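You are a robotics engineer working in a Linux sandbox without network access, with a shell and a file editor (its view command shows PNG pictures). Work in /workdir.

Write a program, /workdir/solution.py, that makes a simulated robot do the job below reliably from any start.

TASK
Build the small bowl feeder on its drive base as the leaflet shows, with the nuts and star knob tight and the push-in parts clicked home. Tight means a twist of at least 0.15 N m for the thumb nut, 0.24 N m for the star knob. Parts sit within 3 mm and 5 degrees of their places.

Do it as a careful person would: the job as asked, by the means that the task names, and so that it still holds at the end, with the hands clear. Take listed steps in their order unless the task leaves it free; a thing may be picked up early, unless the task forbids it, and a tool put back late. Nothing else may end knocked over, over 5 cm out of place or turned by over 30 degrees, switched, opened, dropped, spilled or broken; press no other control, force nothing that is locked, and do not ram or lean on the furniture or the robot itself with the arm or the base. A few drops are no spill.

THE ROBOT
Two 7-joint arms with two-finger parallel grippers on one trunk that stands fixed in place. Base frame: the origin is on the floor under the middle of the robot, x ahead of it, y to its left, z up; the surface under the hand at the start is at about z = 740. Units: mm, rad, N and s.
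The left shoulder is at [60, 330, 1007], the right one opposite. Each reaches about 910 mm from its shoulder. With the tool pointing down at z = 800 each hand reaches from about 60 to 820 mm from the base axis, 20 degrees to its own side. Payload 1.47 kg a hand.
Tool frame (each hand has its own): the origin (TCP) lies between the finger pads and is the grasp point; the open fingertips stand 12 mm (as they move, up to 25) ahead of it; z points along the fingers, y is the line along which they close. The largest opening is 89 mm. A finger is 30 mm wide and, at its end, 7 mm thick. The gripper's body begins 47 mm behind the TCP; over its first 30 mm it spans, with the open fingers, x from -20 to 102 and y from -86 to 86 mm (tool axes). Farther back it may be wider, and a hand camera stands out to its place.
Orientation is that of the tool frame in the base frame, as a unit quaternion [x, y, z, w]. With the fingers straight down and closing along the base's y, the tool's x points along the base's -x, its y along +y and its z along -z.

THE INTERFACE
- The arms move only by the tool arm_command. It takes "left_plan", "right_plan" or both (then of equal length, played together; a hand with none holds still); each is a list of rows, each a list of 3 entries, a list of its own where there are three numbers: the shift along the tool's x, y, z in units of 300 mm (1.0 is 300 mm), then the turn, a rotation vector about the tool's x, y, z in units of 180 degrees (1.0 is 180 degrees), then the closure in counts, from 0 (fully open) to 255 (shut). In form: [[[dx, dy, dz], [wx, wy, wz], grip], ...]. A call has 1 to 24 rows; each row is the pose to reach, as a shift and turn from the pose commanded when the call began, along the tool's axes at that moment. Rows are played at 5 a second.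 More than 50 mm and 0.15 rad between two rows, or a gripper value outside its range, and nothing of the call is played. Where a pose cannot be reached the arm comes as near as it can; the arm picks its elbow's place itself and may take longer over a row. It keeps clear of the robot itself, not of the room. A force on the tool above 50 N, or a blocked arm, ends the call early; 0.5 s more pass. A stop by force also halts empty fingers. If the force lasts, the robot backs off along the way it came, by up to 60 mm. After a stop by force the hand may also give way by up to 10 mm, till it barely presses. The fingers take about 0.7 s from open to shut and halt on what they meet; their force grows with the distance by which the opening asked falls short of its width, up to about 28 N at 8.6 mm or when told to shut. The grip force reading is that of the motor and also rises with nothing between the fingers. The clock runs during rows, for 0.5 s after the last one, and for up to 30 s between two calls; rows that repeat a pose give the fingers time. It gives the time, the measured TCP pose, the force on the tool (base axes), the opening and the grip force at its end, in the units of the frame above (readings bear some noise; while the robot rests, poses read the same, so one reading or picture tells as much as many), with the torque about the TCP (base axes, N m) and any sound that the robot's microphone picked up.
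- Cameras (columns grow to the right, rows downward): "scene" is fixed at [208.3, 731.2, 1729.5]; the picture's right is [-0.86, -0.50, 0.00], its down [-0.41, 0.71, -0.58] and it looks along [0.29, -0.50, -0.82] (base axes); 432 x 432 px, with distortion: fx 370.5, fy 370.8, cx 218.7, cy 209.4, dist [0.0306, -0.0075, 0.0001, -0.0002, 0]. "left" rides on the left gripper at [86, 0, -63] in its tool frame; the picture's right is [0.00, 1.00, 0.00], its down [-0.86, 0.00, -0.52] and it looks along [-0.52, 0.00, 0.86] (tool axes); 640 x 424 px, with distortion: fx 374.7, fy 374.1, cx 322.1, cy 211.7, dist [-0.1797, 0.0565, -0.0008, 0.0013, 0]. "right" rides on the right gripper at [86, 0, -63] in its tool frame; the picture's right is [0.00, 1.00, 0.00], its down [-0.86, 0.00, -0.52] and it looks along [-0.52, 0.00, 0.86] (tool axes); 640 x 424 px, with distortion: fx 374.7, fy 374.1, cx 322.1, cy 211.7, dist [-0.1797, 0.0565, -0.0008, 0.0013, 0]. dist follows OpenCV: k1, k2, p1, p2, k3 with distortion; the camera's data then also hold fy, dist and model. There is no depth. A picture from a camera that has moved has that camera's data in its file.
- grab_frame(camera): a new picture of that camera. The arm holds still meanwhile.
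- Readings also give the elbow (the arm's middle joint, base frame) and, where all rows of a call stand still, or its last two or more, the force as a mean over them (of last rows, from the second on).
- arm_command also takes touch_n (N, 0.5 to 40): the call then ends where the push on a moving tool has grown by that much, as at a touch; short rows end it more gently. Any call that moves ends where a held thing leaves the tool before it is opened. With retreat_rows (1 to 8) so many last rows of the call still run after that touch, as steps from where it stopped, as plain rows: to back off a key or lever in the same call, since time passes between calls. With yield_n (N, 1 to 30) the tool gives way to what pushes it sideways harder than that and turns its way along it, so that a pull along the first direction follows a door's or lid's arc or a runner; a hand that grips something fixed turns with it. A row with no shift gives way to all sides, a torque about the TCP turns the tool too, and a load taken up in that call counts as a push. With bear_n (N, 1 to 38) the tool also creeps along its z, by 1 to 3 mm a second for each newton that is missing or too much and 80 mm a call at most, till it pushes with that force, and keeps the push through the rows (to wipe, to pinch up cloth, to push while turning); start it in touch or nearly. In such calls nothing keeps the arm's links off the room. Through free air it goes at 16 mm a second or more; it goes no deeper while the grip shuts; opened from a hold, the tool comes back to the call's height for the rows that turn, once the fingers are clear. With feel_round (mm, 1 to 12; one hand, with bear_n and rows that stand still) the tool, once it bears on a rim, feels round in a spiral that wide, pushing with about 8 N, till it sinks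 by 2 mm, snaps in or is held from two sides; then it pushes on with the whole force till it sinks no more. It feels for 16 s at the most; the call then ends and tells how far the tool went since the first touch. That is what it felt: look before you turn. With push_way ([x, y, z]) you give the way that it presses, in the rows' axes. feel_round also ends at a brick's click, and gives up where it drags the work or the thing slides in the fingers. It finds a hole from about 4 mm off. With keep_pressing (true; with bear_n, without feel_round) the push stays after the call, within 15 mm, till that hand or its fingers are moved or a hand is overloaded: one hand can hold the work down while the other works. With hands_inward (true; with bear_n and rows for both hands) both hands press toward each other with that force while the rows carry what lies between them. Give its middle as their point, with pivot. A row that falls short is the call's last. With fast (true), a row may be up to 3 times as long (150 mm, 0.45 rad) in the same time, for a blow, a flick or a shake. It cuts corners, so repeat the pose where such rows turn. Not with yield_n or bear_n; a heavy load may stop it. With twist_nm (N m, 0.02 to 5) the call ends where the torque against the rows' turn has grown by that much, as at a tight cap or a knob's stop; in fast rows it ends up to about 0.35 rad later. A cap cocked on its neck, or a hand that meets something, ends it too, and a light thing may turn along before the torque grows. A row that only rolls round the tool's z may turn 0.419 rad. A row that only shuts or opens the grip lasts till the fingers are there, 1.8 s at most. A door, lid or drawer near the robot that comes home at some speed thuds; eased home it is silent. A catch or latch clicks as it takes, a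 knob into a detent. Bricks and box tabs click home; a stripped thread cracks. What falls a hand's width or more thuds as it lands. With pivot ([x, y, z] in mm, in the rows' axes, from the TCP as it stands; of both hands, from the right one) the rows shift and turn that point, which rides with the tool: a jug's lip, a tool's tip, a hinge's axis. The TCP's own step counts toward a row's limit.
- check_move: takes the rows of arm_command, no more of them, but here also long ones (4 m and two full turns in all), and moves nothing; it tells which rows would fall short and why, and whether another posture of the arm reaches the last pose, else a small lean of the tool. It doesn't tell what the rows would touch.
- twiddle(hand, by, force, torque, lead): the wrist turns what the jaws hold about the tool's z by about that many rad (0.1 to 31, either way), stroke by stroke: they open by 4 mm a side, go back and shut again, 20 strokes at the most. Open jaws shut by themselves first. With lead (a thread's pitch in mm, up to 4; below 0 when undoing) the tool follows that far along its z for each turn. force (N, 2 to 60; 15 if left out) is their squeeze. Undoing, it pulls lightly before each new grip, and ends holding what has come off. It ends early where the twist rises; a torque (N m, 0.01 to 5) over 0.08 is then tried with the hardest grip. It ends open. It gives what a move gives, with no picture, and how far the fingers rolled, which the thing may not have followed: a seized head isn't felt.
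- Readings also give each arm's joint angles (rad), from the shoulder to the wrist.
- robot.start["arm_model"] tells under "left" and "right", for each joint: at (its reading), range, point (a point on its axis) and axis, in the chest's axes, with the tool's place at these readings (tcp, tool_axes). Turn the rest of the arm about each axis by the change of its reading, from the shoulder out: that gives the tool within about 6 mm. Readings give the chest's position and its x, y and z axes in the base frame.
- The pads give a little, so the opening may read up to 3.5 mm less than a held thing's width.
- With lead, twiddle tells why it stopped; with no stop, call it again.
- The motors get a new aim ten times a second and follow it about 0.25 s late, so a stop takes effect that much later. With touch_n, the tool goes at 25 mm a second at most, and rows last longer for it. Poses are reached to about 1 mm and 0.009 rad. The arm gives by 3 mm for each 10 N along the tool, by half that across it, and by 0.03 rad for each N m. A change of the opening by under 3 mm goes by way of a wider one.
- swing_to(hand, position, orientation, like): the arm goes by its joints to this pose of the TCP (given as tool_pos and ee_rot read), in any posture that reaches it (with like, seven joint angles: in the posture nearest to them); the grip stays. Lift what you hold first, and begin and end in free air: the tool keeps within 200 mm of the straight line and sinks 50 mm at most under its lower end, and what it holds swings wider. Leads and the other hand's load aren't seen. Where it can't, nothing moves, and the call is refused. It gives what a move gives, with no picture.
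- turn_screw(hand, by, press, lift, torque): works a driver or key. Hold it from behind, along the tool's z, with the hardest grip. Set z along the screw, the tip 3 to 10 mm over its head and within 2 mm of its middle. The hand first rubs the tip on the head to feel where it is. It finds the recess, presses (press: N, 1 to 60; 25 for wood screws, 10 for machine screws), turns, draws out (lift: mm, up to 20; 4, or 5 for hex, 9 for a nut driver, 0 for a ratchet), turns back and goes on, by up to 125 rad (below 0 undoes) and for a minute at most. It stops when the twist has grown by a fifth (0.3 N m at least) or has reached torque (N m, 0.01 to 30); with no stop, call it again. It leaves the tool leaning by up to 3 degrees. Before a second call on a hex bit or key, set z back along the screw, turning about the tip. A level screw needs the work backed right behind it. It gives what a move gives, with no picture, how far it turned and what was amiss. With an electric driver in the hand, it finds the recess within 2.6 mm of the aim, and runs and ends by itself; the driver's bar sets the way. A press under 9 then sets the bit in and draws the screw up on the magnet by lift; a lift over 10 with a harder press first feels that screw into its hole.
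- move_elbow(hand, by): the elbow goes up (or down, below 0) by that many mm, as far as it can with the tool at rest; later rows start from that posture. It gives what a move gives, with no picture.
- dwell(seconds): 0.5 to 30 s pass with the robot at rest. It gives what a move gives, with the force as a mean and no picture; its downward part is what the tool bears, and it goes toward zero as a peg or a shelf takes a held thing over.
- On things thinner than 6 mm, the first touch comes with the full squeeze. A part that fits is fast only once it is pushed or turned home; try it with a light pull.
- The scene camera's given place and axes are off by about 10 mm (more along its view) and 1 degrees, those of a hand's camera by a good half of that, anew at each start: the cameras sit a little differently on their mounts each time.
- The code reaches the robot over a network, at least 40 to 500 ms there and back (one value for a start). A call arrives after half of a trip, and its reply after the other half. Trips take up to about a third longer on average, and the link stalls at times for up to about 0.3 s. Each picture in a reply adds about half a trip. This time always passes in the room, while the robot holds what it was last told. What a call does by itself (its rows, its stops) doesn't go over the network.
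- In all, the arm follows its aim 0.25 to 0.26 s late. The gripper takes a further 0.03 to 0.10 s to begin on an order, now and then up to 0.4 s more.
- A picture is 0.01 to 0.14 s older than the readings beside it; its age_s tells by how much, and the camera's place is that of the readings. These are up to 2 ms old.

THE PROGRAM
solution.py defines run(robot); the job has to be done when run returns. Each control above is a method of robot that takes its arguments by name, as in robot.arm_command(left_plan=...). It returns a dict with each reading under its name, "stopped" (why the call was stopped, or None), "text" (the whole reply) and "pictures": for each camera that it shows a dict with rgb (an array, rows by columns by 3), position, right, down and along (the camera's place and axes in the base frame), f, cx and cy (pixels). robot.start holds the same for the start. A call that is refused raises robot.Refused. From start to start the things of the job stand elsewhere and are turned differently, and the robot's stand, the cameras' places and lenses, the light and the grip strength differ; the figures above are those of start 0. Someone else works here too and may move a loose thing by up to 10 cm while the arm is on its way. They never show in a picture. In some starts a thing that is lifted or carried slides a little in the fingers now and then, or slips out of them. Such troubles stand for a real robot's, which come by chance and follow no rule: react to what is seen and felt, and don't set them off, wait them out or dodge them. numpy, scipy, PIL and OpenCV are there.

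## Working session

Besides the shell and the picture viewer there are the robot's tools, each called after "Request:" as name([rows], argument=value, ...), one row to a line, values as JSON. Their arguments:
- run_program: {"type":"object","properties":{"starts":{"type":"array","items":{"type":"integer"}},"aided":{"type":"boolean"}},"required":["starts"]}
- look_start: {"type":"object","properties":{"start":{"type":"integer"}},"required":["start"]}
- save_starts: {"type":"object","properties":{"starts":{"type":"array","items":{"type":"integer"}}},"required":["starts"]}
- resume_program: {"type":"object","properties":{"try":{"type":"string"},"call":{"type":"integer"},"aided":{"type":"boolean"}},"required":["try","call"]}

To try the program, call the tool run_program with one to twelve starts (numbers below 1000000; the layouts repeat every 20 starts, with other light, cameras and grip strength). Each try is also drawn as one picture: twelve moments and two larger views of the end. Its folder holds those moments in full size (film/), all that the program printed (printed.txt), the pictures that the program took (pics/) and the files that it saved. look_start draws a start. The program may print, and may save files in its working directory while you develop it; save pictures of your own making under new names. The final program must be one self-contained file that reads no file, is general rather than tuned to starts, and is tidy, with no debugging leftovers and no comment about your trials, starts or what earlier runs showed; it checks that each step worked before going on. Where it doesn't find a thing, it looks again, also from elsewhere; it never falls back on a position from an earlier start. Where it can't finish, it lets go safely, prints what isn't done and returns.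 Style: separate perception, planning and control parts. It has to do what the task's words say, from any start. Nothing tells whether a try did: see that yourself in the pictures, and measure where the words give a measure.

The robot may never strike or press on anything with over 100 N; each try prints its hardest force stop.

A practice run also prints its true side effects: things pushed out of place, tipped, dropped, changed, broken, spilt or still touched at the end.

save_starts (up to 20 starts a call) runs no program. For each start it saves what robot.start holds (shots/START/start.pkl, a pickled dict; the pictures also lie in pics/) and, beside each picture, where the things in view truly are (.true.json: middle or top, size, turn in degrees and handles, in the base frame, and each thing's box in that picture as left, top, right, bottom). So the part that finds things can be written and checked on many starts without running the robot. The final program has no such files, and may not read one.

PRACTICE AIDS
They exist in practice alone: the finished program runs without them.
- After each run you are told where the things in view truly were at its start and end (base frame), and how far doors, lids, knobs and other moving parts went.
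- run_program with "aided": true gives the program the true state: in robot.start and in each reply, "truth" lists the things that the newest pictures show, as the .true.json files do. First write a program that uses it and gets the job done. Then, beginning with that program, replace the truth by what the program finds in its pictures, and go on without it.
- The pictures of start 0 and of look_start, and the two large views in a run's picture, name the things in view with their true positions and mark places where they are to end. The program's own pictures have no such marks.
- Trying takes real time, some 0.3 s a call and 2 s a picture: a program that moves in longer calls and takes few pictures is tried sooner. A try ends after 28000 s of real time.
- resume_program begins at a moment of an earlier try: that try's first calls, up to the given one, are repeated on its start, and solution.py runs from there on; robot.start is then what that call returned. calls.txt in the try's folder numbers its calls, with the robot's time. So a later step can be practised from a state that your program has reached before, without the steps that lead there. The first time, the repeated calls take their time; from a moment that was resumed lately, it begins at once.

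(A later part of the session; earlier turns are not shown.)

```bash
cd /workdir; cat src/60_grasps.py src/55_clearance.py
```

```text
LEANS = np.radians([*range(-180, 180, 15), -7, 7])
SKEWS = np.radians([0, -8, 8, -16, 16, -24, 24])
RELEASES = np.array([pose(turn=(side, 0, 0)) @ pointing_down((0, 0, 0), 0, lean)
                     for side in (0, 0.6, -0.6) for lean in np.radians(range(-75, 46, 15))])


@dataclass(eq=False)
class Grasp:
    """A way to hold a kind of part: the tool's pose in the part's frame."""
    shape: Shape
    pinch: Pinch
    pose: np.ndarray
    cost: float
    firm: bool = True

    @property
    def opening(self):
        return self.pinch.width + SPARE_OPENING if self.pinch.width else 0.0

    @cached_property
    def possible(self):
        """Whether the hand keeps clear of the part itself."""
        lowest = place(self.pose, hand_points(self.pinch.width)[0])[:, 2].min()
        gaps = box_gaps(place(inverse(self.pose), self.shape.skin), self.opening)
        return lowest >= self.pinch.floor and (gaps >= np.minimum(LEAST_GAPS, 3)).all()

    @cached_property
    def standoff(self):
        """How far back the hand has to be for its fingers to be well clear of the part."""
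        rear = place(inverse(self.pose), self.shape.corners)[:, 2].min()
        return float(np.clip(fingertip(self.opening) - rear + 25, 50, 85))


def symmetries(shape):
    count = shape.fold or 24
    return np.array([upright(yaw=k * 2 * PI / count) for k in range(count)])


@cache
def grasps(shape):
    """All grasps of a shape that differ by more than its symmetry.

    They cost more off the middle of the pads, and with the pads skew to the part's faces, which gains reach."""
    found = []
    for rank, pinch in enumerate(PINCHES[shape]):
        yaws = {"x": [90, 270], "y": [0, 180], "z": [0, 180], "round": range(0, 360, 20)}[pinch.axis]
        yaws = [yaw for yaw in yaws if yaw < 360 / (shape.fold or 24)]
        holds = [(across, depth, abs(across) / 4.5 + 2.5 * (1 - depth / pinch.depth) + 0.3 * rank)
                 for across in (0, 6, -6, 11, -11) for depth in {pinch.depth, max(2.2, pinch.depth / 2), 2.2}]
        for yaw, lean, skew, (across, depth, cost) in itertools.product(np.radians(yaws), LEANS, SKEWS, holds):
            if not skew or not across and pinch.axis != "round":
                tool = pose(pinch.point, (PI / 2 * (pinch.axis == "z"), 0, 0)) @ pointing_down((0, 0, 0), yaw, lean) @ pose(turn=(skew, 0, 0))
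                found.append(Grasp(shape, pinch, tool @ pose((across, 0, depth - fingertip(pinch.width))),
                                   cost + 30 * abs(skew), pinch.firm and not skew))
    return found


def posture_cost(tools, width):
    """The cost of the tool's lean; infinite where it leans too far or would meet the table."""
    lean, sideways = np.arccos(-tools[:, 2, 2].clip(-1, 1)), np.abs(np.arcsin(tools[:, 2, 1].clip(-1, 1)))
    cost = np.where((lean < 1.33) & (sideways < 0.65), 1.5 * lean + 2.5 * lean ** 2 + 2 * sideways, np.inf)
    return np.where((table_gaps(tools, width) >= LEAST_GAPS).all(1), cost, np.inf)


def levelled(part):
    """A part's pose, spun about its own axis till its y axis is level if the part is round."""
    return part.pose @ upright(yaw=np.arctan2(part.pose[2, 1], part.pose[2, 0]) * (part.shape.fold == 0))


def set_downs(grasp):
    """Ways to let a held part go just over the table, as the part's poses over the origin with their costs.

    Upright is best; leaning so little that it rights itself comes next, and lying is last."""
    shape = grasp.shape
    foot = shape.corners[shape.corners[:, 2] < 0.1, :2]
    foot = np.ptp(foot, axis=0).min() / 2
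    parts = np.concatenate([[grasp.pose], RELEASES]) @ inverse(grasp.pose)
    sink = TABLE_Z - (parts[:, 2, :3] @ shape.corners.T).min(1) - parts[:, 2, 3]
    parts[:, 2, 3] += sink
    drop = (LEAST_GAPS + 0.7 - table_gaps(parts @ grasp.pose, grasp.pinch.width)).max(1).clip(0)
    parts[:, 2, 3] += drop
    parts[:, :2, 3] = -(parts[:, :3, :3] @ shape.centre)[:, :2]
    tilt = np.arccos(parts[:, 2, 2].clip(-1, 1))
    cost = (np.minimum(14 * (tilt / np.arctan2(foot, shape.centre[2])) ** 2, 18 + 2 * tilt) + 30 * (tilt - 1.75).clip(0)
            + np.where(drop < 14, drop / (1 + foot / 4), np.inf) + posture_cost(parts @ grasp.pose, grasp.pinch.width))
    return parts[np.isfinite(cost)], cost[np.isfinite(cost)]


@dataclass
class Transfer:
    """The carrying of a part: by which arm, how held, and the tool's poses at both ends."""
    arm: Arm
    grasp: Grasp
    pick: np.ndarray
    goal: np.ndarray
    cost: float


def cheapest_first(options, patience=60):
    """Plans in about the order of their cost, from options that give their least cost and a maker of plans."""
    waiting = []
    for least, make in sorted((option for option in options if np.isfinite(option[0])), key=lambda option: option[0]):
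        while waiting and waiting[0].cost < least + 1.5:
            yield waiting.pop(0)
        plans = make()
        if plans is not None:
            waiting, patience = sorted(waiting + plans, key=lambda plan: plan.cost), patience - 1
        if not patience:
            break
    yield from waiting


class Planner:
    """Chooses how a part is to be held and carried, among the other things on the table."""

    def __init__(self, arms, table, others, failures):
        self.arms, self.table, self.obstacles = arms, table, Obstacles(others)
        self.failures = failures        # poses of the tool at which something went wrong

    def stances(self, tools, grasp, arms):
        """For each arm, those of the tool's poses that it can take and leave, with their costs and wrist angles."""
        costs = posture_cost(tools, grasp.pinch.width)
        tools, costs = tools[np.isfinite(costs)], costs[np.isfinite(costs)]
        for failed in self.failures:
            costs += 2 * ((np.linalg.norm(tools[:, :3, 3] - failed[:3, 3], axis=1) < 25)
                          & ((tools[:, :3, :3] * failed[:3, :3]).sum((1, 2)) > 2.8))

        @cache
        def room(k):
            return crowding(np.min([self.obstacles.gaps(backed_off(tools[k], by), grasp.opening) for by in (0, 35, grasp.standoff)], 0))
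        found = {arm: [] for arm in self.arms}
        for arm in arms:
            near = np.flatnonzero(arm.within_span(tools))
            if len(near):
                joints, possible = arm.solve(np.vstack([tools[near], backed_off(tools[near], grasp.standoff)]))
                possible = (possible & self.obstacles.spare_links(arm, joints)).reshape(2, -1).all(0)
                strains = arm.strain(joints).reshape(2, -1).max(0)
                found[arm] = [(tools[k], costs[k] + strain + room(k), wrist) for k, reached, strain, wrist
                              in zip(near, possible, strains, joints[:, 6]) if reached and np.isfinite(room(k))]
        return found

    def transfers(self, grasp, picks, goals, extra=0.0, holder=None):
        """The best few pairs of poses for picking up and putting down, or None if it cannot be picked up so.

        A holder has picked up already."""
        if not (holder or any(arm.within_span(picks).any() for arm in self.arms) and grasp.possible):
            return None
        starts = {holder.arm: [(holder.tool, 0.0, 0.0)]} if holder else self.stances(picks, grasp, self.arms)
        if not any(starts.values()):
            return None
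        ends = self.stances(goals, grasp, [arm for arm in starts if starts[arm]])
        plans = [Transfer(arm, grasp, pick, goal, grasp.cost + extra + cost + more + 0.2 * abs(wrist - later))
                 for arm in starts for pick, cost, wrist in starts[arm] for goal, more, later in ends[arm]]
        return sorted(plans, key=lambda plan: plan.cost)[::3][:4]

    @staticmethod
    def least(places, grasp):
        return posture_cost(places @ grasp.pose, grasp.pinch.width).min()

    def to_seat(self, part, seat):
        """Plans that take a part straight to its seat."""
        turns = symmetries(part.shape)
        picks, seats = levelled(part) @ turns, seat @ turns
        return cheapest_first((grasp.cost + self.least(picks, grasp) + self.least(seats[:1], grasp),
                               partial(self.transfers, grasp, picks @ grasp.pose, seats @ grasp.pose))
                              for grasp in grasps(part.shape) if grasp.firm and grasp.pose[2, 2] < -0.2)

    def free_spots(self, part, seat):
        """Open places on the table, handy for an arm that reaches the seat well, with their costs."""
        points = grid(self.table + [[100], [-100]], 20.0).reshape(-1, 3)
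        half = part.shape.radius if part.pose[2, 2] > 0.9 and part.shape.height < 100 else part.shape.extent
        cost = np.hypot(*(points - part.middle)[:, :2].T) / 200 + np.hypot(*(points - seat[:3, 3])[:, :2].T) / 500
        for room, dearer in ((25, 99), (45, 2), (70, 1), (110, 0.6)):
            cost += dearer * (self.obstacles.height(points, round(half + room)) > TABLE_Z + 1)
        cost += np.min([sum((np.abs(np.hypot(*(at - arm.shoulder)[..., :2].T) - 480) - slack).clip(0) / 25
                            for at, slack in ((points, 130), (seat[:3, 3], 220))) for arm in self.arms], 0)
        spots = []
        for k in np.argsort(cost):
            if len(spots) < 6 and cost[k] < 50 and all(np.linalg.norm(points[k] - spot) > 90 for spot, _ in spots):
                spots.append((points[k], cost[k]))
        return spots

    def to_table(self, part, seat, held=None):
        """Plans that stand a part on open table, or bring it nearer to that. Held is a hand with its grasp."""
        picks, spots, options = levelled(part) @ symmetries(part.shape), self.free_spots(part, seat), []
        spins = np.array([upright(yaw=yaw) for yaw in np.arange(12) * PI / 6])

        def plans(grasp, down, cost):
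            found = []
            for spot, dearer in spots:
                more = self.transfers(grasp, picks @ grasp.pose, pose(spot) @ spins @ down @ grasp.pose, cost + dearer, held and held[0])
                if more is None or len(found) > 4:
                    return found or None
                found += more
            return found
        for grasp in [held[1]] if held else grasps(part.shape):
            least = 0.0 if held else self.least(picks, grasp)
            if np.isfinite(least):
                downs, costs = set_downs(grasp)
                for k in np.argsort(costs)[:8 if held else 2]:
                    rest = costs[k] - self.least(downs[k][None], grasp)
                    options.append((grasp.cost + least + costs[k], partial(plans, grasp, downs[k], rest)))
        return cheapest_first(options)
LEAST_GAPS = np.array([0.8, 1.5, 3, 4, 4, 5, 5, 8, 5, 6, 5])       # round each of the hand's boxes


def crowding(gaps):
    """The cost of the gaps round the hand's boxes. It rises steeply under the least, which are for when nothing else will do."""
    cost = 1.5 * (1 - gaps / (2.5 * LEAST_GAPS + 3)).clip(0) + 10 * (1 - gaps / LEAST_GAPS).clip(0)
    return np.where((gaps >= np.maximum(0.8, LEAST_GAPS / 3)).all(-1), cost.sum(-1), np.inf)


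@cache
def hand_points(opening, spacing=np.inf):
    """For each of the hand's boxes its corners, or a lattice of points through it, in the tool's frame."""
    lattices = [np.array(list(itertools.product(*(np.linspace(low, high, int((high - low) / spacing) + 2)
                                                  for low, high in box.reshape(3, 2))))) for box in gripper_boxes(opening)]
    return [np.vstack([points, points * [1, -1, 1]]) for points in lattices]


def table_gaps(tools, width):
    """How high each of the hand's boxes stays above the table, from open to shut on a width."""
    corners = np.hstack([hand_points(width), hand_points(width + SPARE_OPENING)])
    return np.einsum("nj,bkj->nbk", tools[:, 2, :3], corners).min(2) + tools[:, 2, 3:] - TABLE_Z


def box_gaps(points, opening):
    """How near points in the tool's frame come to each of the hand's boxes."""
    boxes, points = gripper_boxes(opening), np.c_[points[:, 0], np.abs(points[:, 1]), points[:, 2]]
    gaps = np.full(len(boxes), 25.0)
    points = points[((points > boxes[:, ::2].min(0) - 25) & (points < boxes[:, 1::2].max(0) + 8)).all(1)]
    if len(points):
        outside = np.maximum(boxes[:, None, ::2] - points, points - boxes[:, None, 1::2]).clip(0)
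        gaps = np.minimum(gaps, np.sqrt((outside ** 2).sum(2).min(1)))
    return gaps


class Obstacles:
    """The surfaces that a hand has to keep off, as points and as a map of heights."""
    CELL, CORNER, CELLS = 4.0, np.array([0.0, -900.0]), np.array([300, 450])
    LINK_RADIUS = 55

    def __init__(self, things):
        self.points = np.vstack([place(thing.pose, thing.shape.skin) for thing in things] + [np.zeros((1, 3))])
        heights = np.full(self.CELLS, TABLE_Z, np.float32)
        np.maximum.at(heights, self.cells(self.points), self.points[:, 2])
        self.maps = {0: heights}

    def cells(self, points):
        return tuple(np.moveaxis(((points[..., :2] - self.CORNER) / self.CELL).clip(0, self.CELLS - 1).astype(int), -1, 0))

    def height(self, points, within):
        """The height of the tallest thing within a distance of each point."""
        if within not in self.maps:
            size = 2 * round(within / self.CELL) + 1
            self.maps[within] = cv2.dilate(self.maps[0], cv2.getStructuringElement(cv2.MORPH_ELLIPSE, (size, size)))
        return self.maps[within][self.cells(points)]

    def gaps(self, tool, opening):
        points = self.points[self.points[:, 2] > tool[2, 3] - 90]
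        return box_gaps(place(inverse(tool), points), opening)

    def spare_links(self, arm, joints):
        """For each posture, whether the forearm keeps clear."""
        points = arm.forward(joints)[1]
        spine = np.linspace(points[:, 3], points[:, 5], 9)
        return (spine[..., 2] - self.height(spine, self.LINK_RADIUS)).min(0) > self.LINK_RADIUS


def straight(start, goal, step, turn_step=0.12):
    """Poses along the direct way, the goal included."""
    turn = rotation_vector(inverse(start) @ goal)
    count = max(1, int(np.ceil(max(distance(start, goal) / step, np.linalg.norm(turn) / turn_step))))
    return [shifted(start @ pose(turn=turn * k / count), (goal[:3, 3] - start[:3, 3]) * k / count)
            for k in range(1, count + 1)]


def paced(way, step):
    """A way as poses that are at most a step, and a row's turn, apart."""
    dense = [way[0]] + [tool for start, goal in itertools.pairwise(way) for tool in straight(start, goal, 4, 0.02)]
    rows = dense[:1]
    for tool, following in itertools.pairwise(dense):
        if distance(rows[-1], following) > step or np.linalg.norm(rotation_vector(inverse(rows[-1]) @ following)) > 0.13:
            rows.append(tool)
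    return rows[1:] + dense[-1:]


def sweep(arm, start, goal, bulge, easing):
    """Poses round the shoulder from one pose to another, swerving aside and leaning less on the way."""
    ends = np.array([[*arm.polar(tool), *rotation_vector(upright(yaw=-tool_yaw(tool)) @ tool @ pose(turn=(0, -PI, 0))), tool[2, 3]]
                     for tool in (start, goal)])
    chord, change = goal[:3, 3] - start[:3, 3], np.abs(ends[1] - ends[0])
    turning = change[0] + change[2] + change[3:6].sum() + 3 * easing * np.abs(ends[:, 3:6]).max()
    count = int((np.hypot(*chord[:2]) + 2 * abs(bulge)) / 20 + turning / 0.1) + 2
    way, arch = np.linspace(*ends, count), np.sin(np.linspace(0, PI, count))[:, None]
    bearing, reach, roll = way[:, :3].T
    positions = np.c_[arm.shoulder[0] + reach * np.cos(bearing), arm.shoulder[1] + reach * np.sin(bearing), way[:, 6]]
    turns = (Rotation.from_rotvec(np.outer(bearing + roll + PI, UP)) * Rotation.from_rotvec(way[:, 3:6] * (1 - easing * arch))
             * Rotation.from_rotvec([0, PI, 0]))
    return poses_of(turns.as_matrix(), positions + bulge * arch * unit(np.cross(UP, chord)))


def lifted(way, needs):
    """A way raised to the heights that it needs, in one climb and one descent."""
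    along = np.r_[0, np.cumsum(np.linalg.norm(np.diff(way[:, :2, 3], axis=0), axis=1))]
    needs = needs.copy()
    needs[[0, -1]] = np.maximum(needs, way[:, 2, 3])[[0, -1]]
    needs = np.minimum(np.maximum.accumulate(needs), np.maximum.accumulate(needs[::-1])[::-1])
    way = way.copy()
    way[:, 2, 3] = (needs - 1.3 * np.abs(along[:, None] - along)).max(1)
    return way


def plan_route(arm, obstacles, table, start, goal, opening, load=None, headroom=120.0):
    """The way between two poses, without the upright legs at its ends; None if there is none.

    An empty hand keeps some headroom over the table. A load goes low and round things
    where it can, so that it would not fall far."""
    body = np.vstack(hand_points(opening, 22.0))
    if load:
        body, headroom = np.vstack([body, place(load.pose, load.shape.skin[::4]), place(load.pose, load.shape.corners)]), 0
    side, over = (14, 14) if load else (22, 22)
    routes = []
    for easing, bulge in itertools.product((0, 1), (0, 60, -60, 130, -130, 220, -220)):
        if abs(bulge) > 0.7 * distance(start, goal):
            continue
        way = sweep(arm, start, goal, bulge, easing)
        points = body @ way[:, :3, :3].mT + way[:, None, :3, 3]
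        floor = np.maximum(obstacles.height(points, side) + over, TABLE_Z + headroom)
        way = lifted(way, way[:, 2, 3] + (floor - points[..., 2]).max(1))
        track = np.concatenate([[start], way, [goal]]) @ (load.pose if load else np.eye(4))
        track, harm = track[:, :3, 3], 1.0
        if load:
            near_edge = ((track[:, :2] < table[0] + 70) | (track[:, :2] > table[1] - 70)).any(1)
            harm = (1 + (track[:, 2] - TABLE_Z) / 100 + 2 * (obstacles.height(track, side) > TABLE_Z + 5) + 2 * near_edge)[1:]
        routes.append((np.sum(harm * np.linalg.norm(np.diff(track, axis=0), axis=1)) * (1 + easing), way))
    for _, way in sorted(routes, key=lambda route: route[0]):
        joints, possible = arm.solve(way)
        legs = straight(start, way[0], 20)[1:] + straight(goal, way[-1], 20)[1:]
        if (possible[1:].all() and np.abs(np.diff(joints, axis=0)).max() < 0.7 and obstacles.spare_links(arm, joints)[1:].all()
                and all(obstacles.gaps(tool, opening).min() > 0.5 for tool in legs)):
            return way
    return None


def viewpoints(arm, obstacles, target, span, roll):
    """Poses that the arm can take with its camera aimed at a point, from about a span away."""
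    bearing = np.arctan2(*(target - arm.shoulder)[1::-1])
    tools = []
    for farther, lean in itertools.product((0, 60, 120), (0, -0.25, 0.2, -0.5, 0.45, -0.8)):
        tool = pointing_down((0, 0, 0), bearing + PI + roll, lean)
        tools.append(shifted(tool, target - place(tool @ MOUNT, (0, 0, span + farther))))
    tools = np.array(tools)
    points = np.vstack(hand_points(FULL_OPENING, 22.0)) @ tools[:, :3, :3].mT + tools[:, None, :3, 3]
    clear = (points[..., 2] - obstacles.height(points, 22).clip(TABLE_Z + 70)).min(1) > 25
    return tools[arm.solve(tools)[1] & clear]
```

```bash
cd /workdir; cat src/30_views.py src/35_edges.py; cat dev/off.py dev/fake.py
```

```text
# ======================================================================================
# Perception
# ======================================================================================

MOUNT = np.array([[0, -0.8554, -0.518, 86.1], [1, 0, 0, 0], [0, -0.518, 0.8554, -62.8], [0, 0, 0, 1.0]])

# Hue (degrees), saturation and brightness (0 to 1), each from and to.
COLOURS = {
    "table": (151, 194, 0.13, 0.58, 0.08, 2),
    "yellow": (37, 70, 0.29, 2, 0.12, 2),
    "brass": (34, 75, 0.13, 2, 0.06, 2),
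    "orange": (13, 36, 0.45, 2, 0.08, 2),
    "red": (-20, 13, 0.30, 2, 0.10, 2),
    "blue": (200, 236, 0.34, 2, 0.06, 2),
    "green": (112, 151, 0.27, 2, 0.06, 2),
    "cream": (25, 100, -1, 0.29, 0.36, 2),
    "wood": (27, 48, 0.17, 0.60, 0.14, 2),
    "dark": (-99, 399, -1, 0.30, -1, 0.42),
    "grey": (-99, 399, -1, 0.16, 0.18, 2),
    "metal": (-99, 399, -1, 0.25, -1, 2),
}
INKS = [*COLOURS, "hole", "any"]


def classify(rgb):
    """How well each pixel fits each of the colours, from 0 to 1."""
    def band(values, low, high, softness):
        return np.clip(np.minimum(values - low, high - values) / softness + 0.5, 0, 1)

    hue, saturation, brightness = cv2.split(cv2.cvtColor(rgb / 255, cv2.COLOR_RGB2HSV))
    hue, pale = np.where(hue > 300, hue - 360, hue), band(saturation, -1, 0.04, 0.04)
    fits = np.array([np.maximum(band(hue, h0, h1, 6), pale) * band(saturation, s0, s1, 0.06) * band(brightness, b0, b1, 0.08)
                     for h0, h1, s0, s1, b0, b1 in COLOURS.values()])
    fits[1:] *= 1 - fits[0]
    return fits


class Camera:
    """A hand's camera: how it really sits on its mount, and how its data differ from the arm's readings."""

    def __init__(self):
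        self.offset, self.bias, self.count = np.eye(4), np.zeros(6), 0

    def compare(self, given, tool):
        expected = tool @ MOUNT
        difference = np.r_[expected[:3, 3] - given[:3, 3], rotation_vector(expected @ inverse(given))]
        self.count += 1
        self.bias += (difference - self.bias) / self.count

    def unbiased(self, given):
        result = pose(turn=self.bias[3:]) @ given
        result[:3, 3] = given[:3, 3] + self.bias[:3]
        return result


class View:
    """A picture from a hand's camera, taken with the tool at rest at a pose."""

    def __init__(self, picture, camera, tool, opening):
        axes = np.transpose([picture["right"], picture["down"], picture["along"]])
        self.camera, self.given = camera, pose(picture["position"], Rotation.from_matrix(axes).as_rotvec())
        camera.compare(self.given, tool)
        self.fingers = Thing(finger_shape(opening), tool)
        self.focal = np.array([picture["f"], picture.get("fy", picture["f"])])
        self.centre = np.array([picture["cx"], picture["cy"]])
        self.distortion = picture.get("dist", [0.0] * 5)
        self.rgb = cv2.GaussianBlur(np.asarray(picture["rgb"], np.float32), (0, 0), 0.6)
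        self.size = np.array(self.rgb.shape[1::-1])

    @property
    def frame(self):
        return self.camera.unbiased(self.given) @ self.camera.offset

    @property
    def tool(self):
        return self.camera.unbiased(self.given) @ inverse(MOUNT)

    @property
    def eye(self):
        return self.frame[:3, 3]

    def project(self, points):
        local = place(inverse(self.frame), points)
        x, y = np.moveaxis(local[..., :2] / np.maximum(local[..., 2:], 1.0), -1, 0)
        k1, k2, p1, p2, k3 = self.distortion
        r2 = x * x + y * y
        scale = 1 + r2 * (k1 + r2 * (k2 + r2 * k3)) + 2 * (p1 * y + p2 * x)
        return np.stack([x * scale + p2 * r2, y * scale + p1 * r2], -1) * self.focal + self.centre

    def inside(self, pixels, margin=0.0):
        return ((pixels > margin) & (pixels < self.size - 1 - margin)).all(-1)


class Sketch:
    """A picture's colours, freed of distortion, beside a drawing of what is known to be in it."""
    FOCAL, MIDDLE = 340.0, np.array([360, 232])
    RAYS = np.dstack([*np.meshgrid((np.arange(720) - 360) / FOCAL, (np.arange(464) - 232) / FOCAL), np.ones((464, 720))])

    def __init__(self, view, table, known):
        self.eye, self.into = view.eye, inverse(view.frame)
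        rays = self.RAYS @ self.into[:3, :3]
        pixels = view.project(self.eye + 100 * rays).astype(np.float32)
        self.fits = np.uint8(255 * classify(cv2.remap(view.rgb, pixels, None, cv2.INTER_LINEAR)))
        self.depth = (self.eye[2] - TABLE_Z) / np.maximum(-rays[..., 2], 1e-3)
        ground = self.eye[:2] + rays[..., :2] * self.depth[..., None]
        on_table = ((ground > table[0] + 6) & (ground < table[1] - 6)).all(-1)
        self.novelty = np.float32(on_table * (1 - self.fits[0] / 255))
        self.depth[~view.inside(pixels)] = 0
        self.depth[[0, -1]] = self.depth[:, [0, -1]] = 0
        for thing in [view.fingers, *known]:
            self.draw(thing)

    def draw(self, thing):
        """Enters a thing's depth, and how far the picture's colours differ from its own."""
        corners, starts, normals, colours = thing.shape.faces
        frame = self.into @ thing.pose
        corners, normals = place(frame, corners), normals @ frame[:3, :3].T
        offsets = (normals * corners[starts[:-1]]).sum(1)
        pixels = (corners[:, :2] / corners[:, 2:].clip(5) * self.FOCAL + self.MIDDLE).clip(-9999, 9999)
        lows = np.minimum.reduceat(pixels, starts[:-1]).clip(0, 2 * self.MIDDLE).astype(int)
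        highs = (np.maximum.reduceat(pixels, starts[:-1]) + 2).clip(0, 2 * self.MIDDLE).astype(int)
        for k in np.flatnonzero((offsets < -1) & (highs > lows).all(1)):
            window, ink = np.s_[lows[k, 1]:highs[k, 1], lows[k, 0]:highs[k, 0]], INKS.index(colours[k])
            outline = np.int32(16 * (pixels[starts[k]:starts[k + 1]] - lows[k]))
            depth = offsets[k] / np.minimum(self.RAYS[window] @ normals[k], -1e-3)
            front = (cv2.fillPoly(np.zeros(depth.shape, np.uint8), [outline], 1, shift=4) > 0) & (depth < self.depth[window] + 0.1)
            self.depth[window][front] = depth[front]
            differs = 1 - self.fits[ink][window][front] / 255 if ink < len(COLOURS) else 0.4
            self.novelty[window][front] = differs * thing.shape.plain

    def cells(self, local):
        """The pixel of each point, given in the camera's frame, and whether nothing known hides it."""
        x, y, z = np.moveaxis(local, -1, 0)
        scale = self.FOCAL / z.clip(5)
        column, row = ((along * scale + (middle + 0.5)).clip(0, 2 * middle - 1).astype(np.int32)
                       for along, middle in zip((x, y), self.MIDDLE.tolist()))
        cells = row * self.depth.shape[1] + column
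        return cells, (z > 20) & (z < self.depth.take(cells) + 3)

    def evidence(self, cells, inks, firmness):
        """Above 0 where a colour shows that nothing known explains, below 0 where it does not show."""
        fit = self.fits.take(inks * self.depth.size + cells) / np.float32(255)
        return fit * self.novelty.take(cells) - (1 - fit) * firmness
def hidden(points, eye, thing):
    """Which of the points a thing hides from the eye."""
    sight, middle = unit(points - eye), thing.middle - eye
    near = np.linalg.norm(np.cross(sight, middle), axis=1) < thing.shape.extent + 1
    result = np.zeros(len(points), bool)
    if near.any():
        into = inverse(thing.pose)
        points, eye = place(into, points[near]), place(into, eye)
        result[near] = np.any([solid.hides(points, eye) for solid in thing.shape.solids], 0)
    return result


def edge_points(thing, view, others):
    """Points a few pixels apart on the visible edges of a thing, and the edges' directions."""
    edges = thing.shape.edges
    sight = place(inverse(thing.pose), view.eye) - edges[:, :3]
    edges = edges[(edges[:, 6:9] * sight).sum(1) * (edges[:, 9:] * sight).sum(1) <= 0]
    starts, ends = place(thing.pose, edges[:, :3]), place(thing.pose, edges[:, 3:6])
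    lengths = np.linalg.norm(view.project(starts) - view.project(ends), axis=1)
    counts = np.clip(np.round(lengths / 3), 1, 60).astype(int)
    which = np.repeat(np.arange(len(edges)), counts)
    part = (np.arange(len(which)) + 0.5 - (np.cumsum(counts) - counts)[which]) / counts[which]
    points = starts[which] + part[:, None] * (ends - starts)[which]
    keep = view.inside(view.project(points), 6)
    for cover in [thing, view.fingers, *others]:
        keep[keep] = ~hidden(points[keep], view.eye, cover)
    return points[keep], unit(ends - starts)[which[keep]], np.minimum(lengths / counts / 3, 1)[which[keep]]


def contrast_across(view, pixels, across, steps):
    """The picture's contrast across each expected edge, at so many pixels from it."""
    lines, along = pixels[:, None] + steps[:, None] * across[:, None], across[:, ::-1] * [1, -1]
    change = sum(side * cv2.remap(view.rgb, (lines + (0.5 * side * across + k * along)[:, None]).astype(np.float32),
                                  None, cv2.INTER_CUBIC, borderMode=cv2.BORDER_REPLICATE)
                 for side in (-1, 1) for k in (-1, 0, 1))
    return np.linalg.norm(change, axis=2) / 3


def common_shift(view, pixels, across, lengths, reach):
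    """The shift in the picture that puts most of the expected edges on real ones."""
    contrast = contrast_across(view, pixels, across, np.arange(-3 * reach, 3 * reach + 1) / 2)
    shifts = np.mgrid[-reach:reach + 1, -reach:reach + 1].reshape(2, -1).T
    hits = np.take_along_axis(contrast / (contrast + 25), np.round(2 * across @ shifts.T + 3 * reach).astype(int), 1)
    return shifts[(lengths @ hits * (1 - 0.05 * (shifts ** 2).sum(1) / reach ** 2)).argmax()]


def seek_edges(view, pixels, across, doubt):
    """How far off the picture's edges lie, across the expected ones, and how clear they are."""
    steps = np.arange(-1, 1.001, 1 / 12) * (max(2.0, 2.2 * doubt) + 0.5)
    contrast = contrast_across(view, pixels, across, steps)
    before, peak, after = contrast[:, :-2], contrast[:, 1:-1], contrast[:, 2:]
    merit = ((peak >= before) & (peak > after)) * peak / (peak + 30) * np.exp(-0.5 * (steps[1:-1] / doubt) ** 2)
    best = np.arange(len(pixels)), merit.argmax(1)
    fine = np.clip(0.5 * (before - after)[best] / np.minimum((before - 2 * peak + after)[best], -1e-6), -1, 1)
    clarity = np.where(merit[best] > 0, peak[best] ** 2 / (peak[best] ** 2 + 15.0 ** 2), 0)
    return steps[1:-1][best[1]] + fine * (steps[1] - steps[0]), clarity


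@dataclass
class EdgeMatch:
    """A thing's edges as measured in one picture."""
    view: View
    points: np.ndarray
    slopes: np.ndarray      # pixels across the edge for each mm that its point moves
    misses: np.ndarray
    clarity: np.ndarray
    lengths: np.ndarray     # the share of edge that each point stands for

    @property
    def hits(self):
        return self.clarity * np.exp(-(self.misses / 1.2) ** 2)

    def influence(self, frame):
        """How the edges shift with a shift along, and a turn about, the axes of a frame."""
        return np.c_[self.slopes @ frame[:3, :3], np.cross(self.points - frame[:3, 3], self.slopes) @ frame[:3, :3]]


def match_edges(thing, views, others, doubt):
    """With a doubt of over 3 pixels, the edges are first sought all together."""
    matches = []
    for view in views:
        points, directions, lengths = edge_points(thing, view, others)
        if len(points) >= 8:
            pixels = view.project(points)
            across = unit(view.project(points + 0.1 * directions) - pixels)[:, ::-1] * [-1, 1]
            slopes = ((view.project(points + 0.1 * np.eye(3)[:, None]) - pixels) * across).sum(2).T / 0.1
            shift = common_shift(view, pixels, across, lengths, doubt) if doubt > 3 else np.zeros(2)
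            misses, clarity = seek_edges(view, pixels + shift, across, min(doubt, 2.5))
            matches.append(EdgeMatch(view, points, slopes, misses + across @ shift, clarity, lengths))
    return matches


def robust_step(influence, matches, doubt, leeway, so_far):
    """The change that best explains the edges' misses, held back by each value's leeway."""
    misses = np.concatenate([match.misses for match in matches])
    trust = np.concatenate([match.clarity * match.lengths for match in matches])
    stiffness, step = 1 / np.maximum(leeway, 1e-6) ** 2, np.zeros(len(leeway))
    for tolerance in np.geomspace(2 * doubt, 0.8 * min(doubt, 2.5), 6):
        weighted = influence.T * trust / (1 + ((misses - influence @ step) / tolerance) ** 2) ** 2
        step = np.linalg.solve(weighted @ influence + np.diag(stiffness), weighted @ misses - stiffness * so_far)
    return step


ON_TABLE = np.array([20, 20, 0, 0, 0, 0.3])
FREE = np.array([5, 5, 5, 0.2, 0.2, 0.2])
MOUNT_LEEWAY = np.array([4, 4, 7, 0.012, 0.012, 0.012])


def refine(thing, views, others, leeway=ON_TABLE, pivot=None, doubts=(5, 2, 1.5, 1, 1)):
    """Moves a thing till its edges lie on those of the pictures.

    The leeway tells how far it may shift along and turn about the pivot's axes, or else its own.
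    The score is the share of its visible edges that the pictures show."""
    if pivot is None:
        pivot, leeway = thing.pose @ pose(thing.shape.centre), leeway * [1, 1, 1, 1, 1, thing.shape.fold > 0]
    thing, so_far = replace(thing, score=0.0, seen=0.0), np.zeros(6)
    for doubt in doubts:
        matches = match_edges(thing, views, others, doubt)
        if not matches:
            return thing
        step = robust_step(np.vstack([match.influence(pivot) for match in matches]), matches, doubt, leeway, so_far)
        so_far += step
        thing.pose = pivot @ pose(step[:3], step[3:]) @ inverse(pivot) @ thing.pose
        pivot = shifted(pivot, pivot[:3, :3] @ step[:3])
    lengths = np.concatenate([match.lengths for match in matches])
    hits = np.concatenate([match.hits for match in matches])
    thing.score, thing.seen = lengths @ hits / lengths.sum(), 3 * lengths.sum()
    return thing


def refine_height(thing, views, others, rises):
    """Fits of a thing that can only have moved up or down, each from another height."""
    return [refine(replace(thing, pose=shifted(thing.pose, rise * UP)), views, others, 3 * np.eye(6)[2], pose(thing.middle))
            for rise in rises]


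def refine_seated(thing, views, others):
    """Fits a part that rests in its seat, where it has a little play; a tall one may lean there."""
    lean = 0.02 * (thing.shape.height > 80)
    return refine(thing, views, others, np.array([1, 1, 0, lean, lean, 0.1 * (thing.shape.fold > 0)]), thing.pose)


def refine_placed(part, views, others, seat, spins):
    """Fits a part that has been put upright into its seat, though maybe not all the way, or spun by some angles."""
    height = part.pose[2, 3] - seat[2, 3]
    fits = [fit for spin in spins for fit in refine_height(
        replace(part, pose=upright(*seat[:3, 3], yaw_of(part.pose) + spin)), views, others, (height, 0, 6))]
    seen = max(fits, key=lambda fit: fit.score - 0.002 * abs(fit.pose[2, 3] - part.pose[2, 3]))
    if abs(seen.pose[2, 3] - seat[2, 3]) < 1.8:
        seen.pose[2, 3] = seat[2, 3]
    return refine_seated(seen, views, others)


def refine_askew(part, views, others):
    """Fits a part that may have come to sit askew."""
    leans = [replace(part, pose=part.pose @ pose(turn=lean)) for lean in np.vstack([[0, 0, 0], circle(0.12, 0, sides=4)])]
    return max((refine(leaning, views, others, FREE / 2, doubts=(4, 2, 1.5, 1, 1)) for leaning in leans), key=lambda fit: fit.score)


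def telling_edges(thing, rival, views, others):
    """How far the pictures bear out those edges of a thing that a rival pose of it lacks; below 0 they speak against it."""
    evidence = 0.0
    for match in match_edges(thing, views, others, 1):
        pixels, theirs = match.view.project(match.points), match.view.project(edge_points(rival, match.view, others)[0])
        own = np.linalg.norm(pixels[:, None] - theirs, axis=2).min(1, initial=99) > 4
        evidence += (own * match.lengths) @ (match.hits - 0.3)
    return evidence


def reversed_fit(thing, views, others):
    """The fit of a thing the other way round, if the pictures speak for that; else None."""
    for rival in thing.reversals():
        rival = refine(rival, views, others, np.array([2, 2, 0, 0, 0, 0]), pose(thing.middle), (4, 2, 1.5, 1, 1))
        if rival.score > thing.score - 0.05 and telling_edges(rival, thing, views, others) > telling_edges(thing, rival, views, others) + 2:
            return rival
    return None


def calibrate(things, views, others, doubts):
    """Corrects the places of things on the table together with how the cameras sit on their mounts."""
    cameras = list(dict.fromkeys(view.camera for view in views))
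    leeway = np.r_[np.tile(MOUNT_LEEWAY, len(cameras)), np.tile(ON_TABLE, len(things))]
    for doubt in doubts:
        matches, rows = [], []
        for k, thing in enumerate(things, len(cameras)):
            for match in match_edges(thing, views, [other for other in things + others if other is not thing], doubt):
                row = np.zeros((len(match.misses), len(leeway) // 6, 6))
                row[:, cameras.index(match.view.camera)] = -match.influence(match.view.frame)
                row[:, k] = match.influence(thing.pose)
                matches.append(match)
                rows.append(row.reshape(len(row), -1))
        so_far = np.r_[np.ravel([[c.offset[:3, 3], rotation_vector(c.offset)] for c in cameras]), np.zeros(6 * len(things))]
        steps = robust_step(np.vstack(rows), matches, doubt, leeway, so_far).reshape(-1, 2, 3)
        for camera, step in zip(cameras, steps):
            camera.offset = camera.offset @ pose(*step)
        for thing, step in zip(things, steps[len(cameras):]):
            thing.pose = thing.pose @ pose(*step)
from lib import *
NAMES={'fuse carrier':FUSE,'plug-in relay':RELAY,'leaf spring pack':SPRING}
for s in [*LOOSE,PILLAR,POST]: NAMES[s.name]=s
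def loadpic(f):
    p=json.load(open(f+'.json')); p['rgb']=cv2.imread(f+'.png')[:,:,::-1].copy(); return p
def loadviews(d):
    log=json.load(open(d+'/log.json'))
    fs=[f[:-4] for f in sorted(glob.glob(d+'/pics/*.png')) if not os.path.basename(f).startswith('000')]
    cams={'left':Camera(),'right':Camera()}; out=[]; truth={}
    for f,l in zip(fs,log):
        v=View(loadpic(f),cams[l['hand']],pose(l[l['hand']+'_tool_pos'],Rotation.from_quat(l[l['hand']+'_ee_rot']).as_rotvec()),l[l['hand']+'_gripper_width']); v.tag=l['tag']; v.hand=l['hand']; v.log=l; out.append(v)
        for t in l['truth'] or []: truth[(t['name'],tuple(t['centre']))]=t
    return out,cams,list(truth.values())
def sheet(ims,cols,path,scale=1):
    ims=[cv2.resize(i,None,fx=scale,fy=scale,interpolation=cv2.INTER_CUBIC if scale>1 else cv2.INTER_AREA) for i in ims]
    h=max(i.shape[0] for i in ims); w=max(i.shape[1] for i in ims)
    ims=[cv2.copyMakeBorder(i,0,h-i.shape[0],0,w-i.shape[1],cv2.BORDER_CONSTANT) for i in ims]
    while len(ims)%cols: ims.append(np.zeros_like(ims[0]))
    cv2.imwrite(path,np.vstack([np.hstack(ims[r:r+cols]) for r in range(0,len(ims),cols)])[:,:,::-1])
def overlay(v,things,s=1,crop=None,size=300,others=None):
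    uv=[v.project(edge_points(t,v,[o for o in (others if others is not None else things) if o is not t])[0]) for t in things]
    uv=np.vstack(uv+[np.zeros((0,2))])
    M=np.array([[s,0,0],[0,s,0.]]); shape=tuple((v.size*s).astype(int))
    if crop is not None:
        c=v.project(place(crop.pose,crop.shape.corners)); c=np.clip(c,0,v.size); m=(c.min(0)+c.max(0))/2; s=size/((c.max(0)-c.min(0)).max()+24)
        M=np.array([[s,0,size/2-m[0]*s],[0,s,size/2-m[1]*s]]); shape=(size,size)
    im=cv2.warpAffine((255*(v.rgb/255.)**.75).astype('u1'),M,shape,flags=cv2.INTER_CUBIC)
    for p in uv*s+M[:,2]: cv2.circle(im,tuple(np.round(p*16).astype(int)),12,(255,0,255),-1,cv2.LINE_AA,4)
    return im
RUNS=['runs/006_start1']+sorted(glob.glob('runs/007_*'))
BYNAME={s.name:s for s in [*LOOSE,PILLAR,POST,BASE,RACK,LEAFLET]}
class Run:
    """pictures of a run with the program's state; r[n] is picture n (1-based, as in trace)"""
    def __init__(s,name):
        s.d='/workdir/runs/'+name; s.meta=pickle.load(open(s.d+'/meta.pkl','rb'))
        s.fs=[f[:-4] for f in sorted(glob.glob(s.d+'/pics/*.png'),key=lambda f:int(os.path.basename(f).split('_')[0])) if not os.path.basename(f).startswith('000')]
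        s.cams={'left':Camera(),'right':Camera()}; s.v={}
        for k,(f,m) in enumerate(zip(s.fs,s.meta)):
            p=json.load(open(f+'.json')); ax=np.transpose([p['right'],p['down'],p['along']])
            s.cams[m['hand']].compare(pose(p['position'],Rotation.from_matrix(ax).as_rotvec()),m['tool'])
        for h in s.cams: s.cams[h].offset=s.meta[-1]['offs'][h]
    def __len__(s): return len(s.meta)
    def __getitem__(s,n):
        if n not in s.v:
            m=s.meta[n-1]; v=View(loadpic(s.fs[n-1]),s.cams[m['hand']],m['tool'],m['opening']); v.m=m; v.hand=m['hand']
            v.things=[Thing(BYNAME[a],b,fitted=c,lost=d) for a,b,c,d in m['things'] if a in BYNAME]
            v.load=m['load'] and Thing(BYNAME[m['load'][0]],m['load'][1]); v.held=v.load and Thing(v.load.shape,v.tool@v.load.pose)
            s.v[n]=v
        return s.v[n]
from off import *
class Fake:
    def __init__(s,n):
        s.start=pickle.load(open('/workdir/shots/%d/start.pkl'%(n%20),'rb'))
def builder(n,things,table):
    b=Builder(Fake(n)); b.link.reading=dict(b.link.reading)
    for h in b.hands.values():
        b.link.reading[h.side+'_tool_pos']=h.arm.waiting[:3,3]; b.link.reading[h.side+'_ee_rot']=Rotation.from_matrix(h.arm.waiting[:3,:3]).as_quat()
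    b.bench.things=things; b.bench.table=table; b.bench.base=[t for t in things if t.shape is BASE][0]
    for step in b.steps:
        c=[t for t in things if t.shape is step.shape and t.fitted and distance(t.pose,b.bench.base.pose@step.seat)<8]
        if c: b.parts[step]=c[0]
    return b
def from_run(name,pic=None):
    m=pickle.load(open('/workdir/runs/%s/meta.pkl'%name,'rb'))[-1 if pic is None else pic-1]
    return builder(int(name.split('start')[1]),[Thing(BYNAME[a],p,fitted=c) for a,p,c,d in m['things'] if a in BYNAME],m['table'])
def lean(T): return round(np.degrees(np.arccos(-T[2,2].clip(-1,1)))*np.sign(-T[2,0] or 1))
def show(b,step,part):
    t0=time.time()
    try: p,s=b.choose(step,part); return '%s cost %.1f grip %.1f lean %d skew %d %s %.1fs'%('seat' if s else 'table',p.cost,p.grasp.cost,lean(p.pick),np.degrees(np.arcsin(p.pick[2,1])),b.hands[p.arm].side[0],time.time()-t0)
    except Trouble: part.lost=False; return 'NONE %.1fs'%(time.time()-t0)
```

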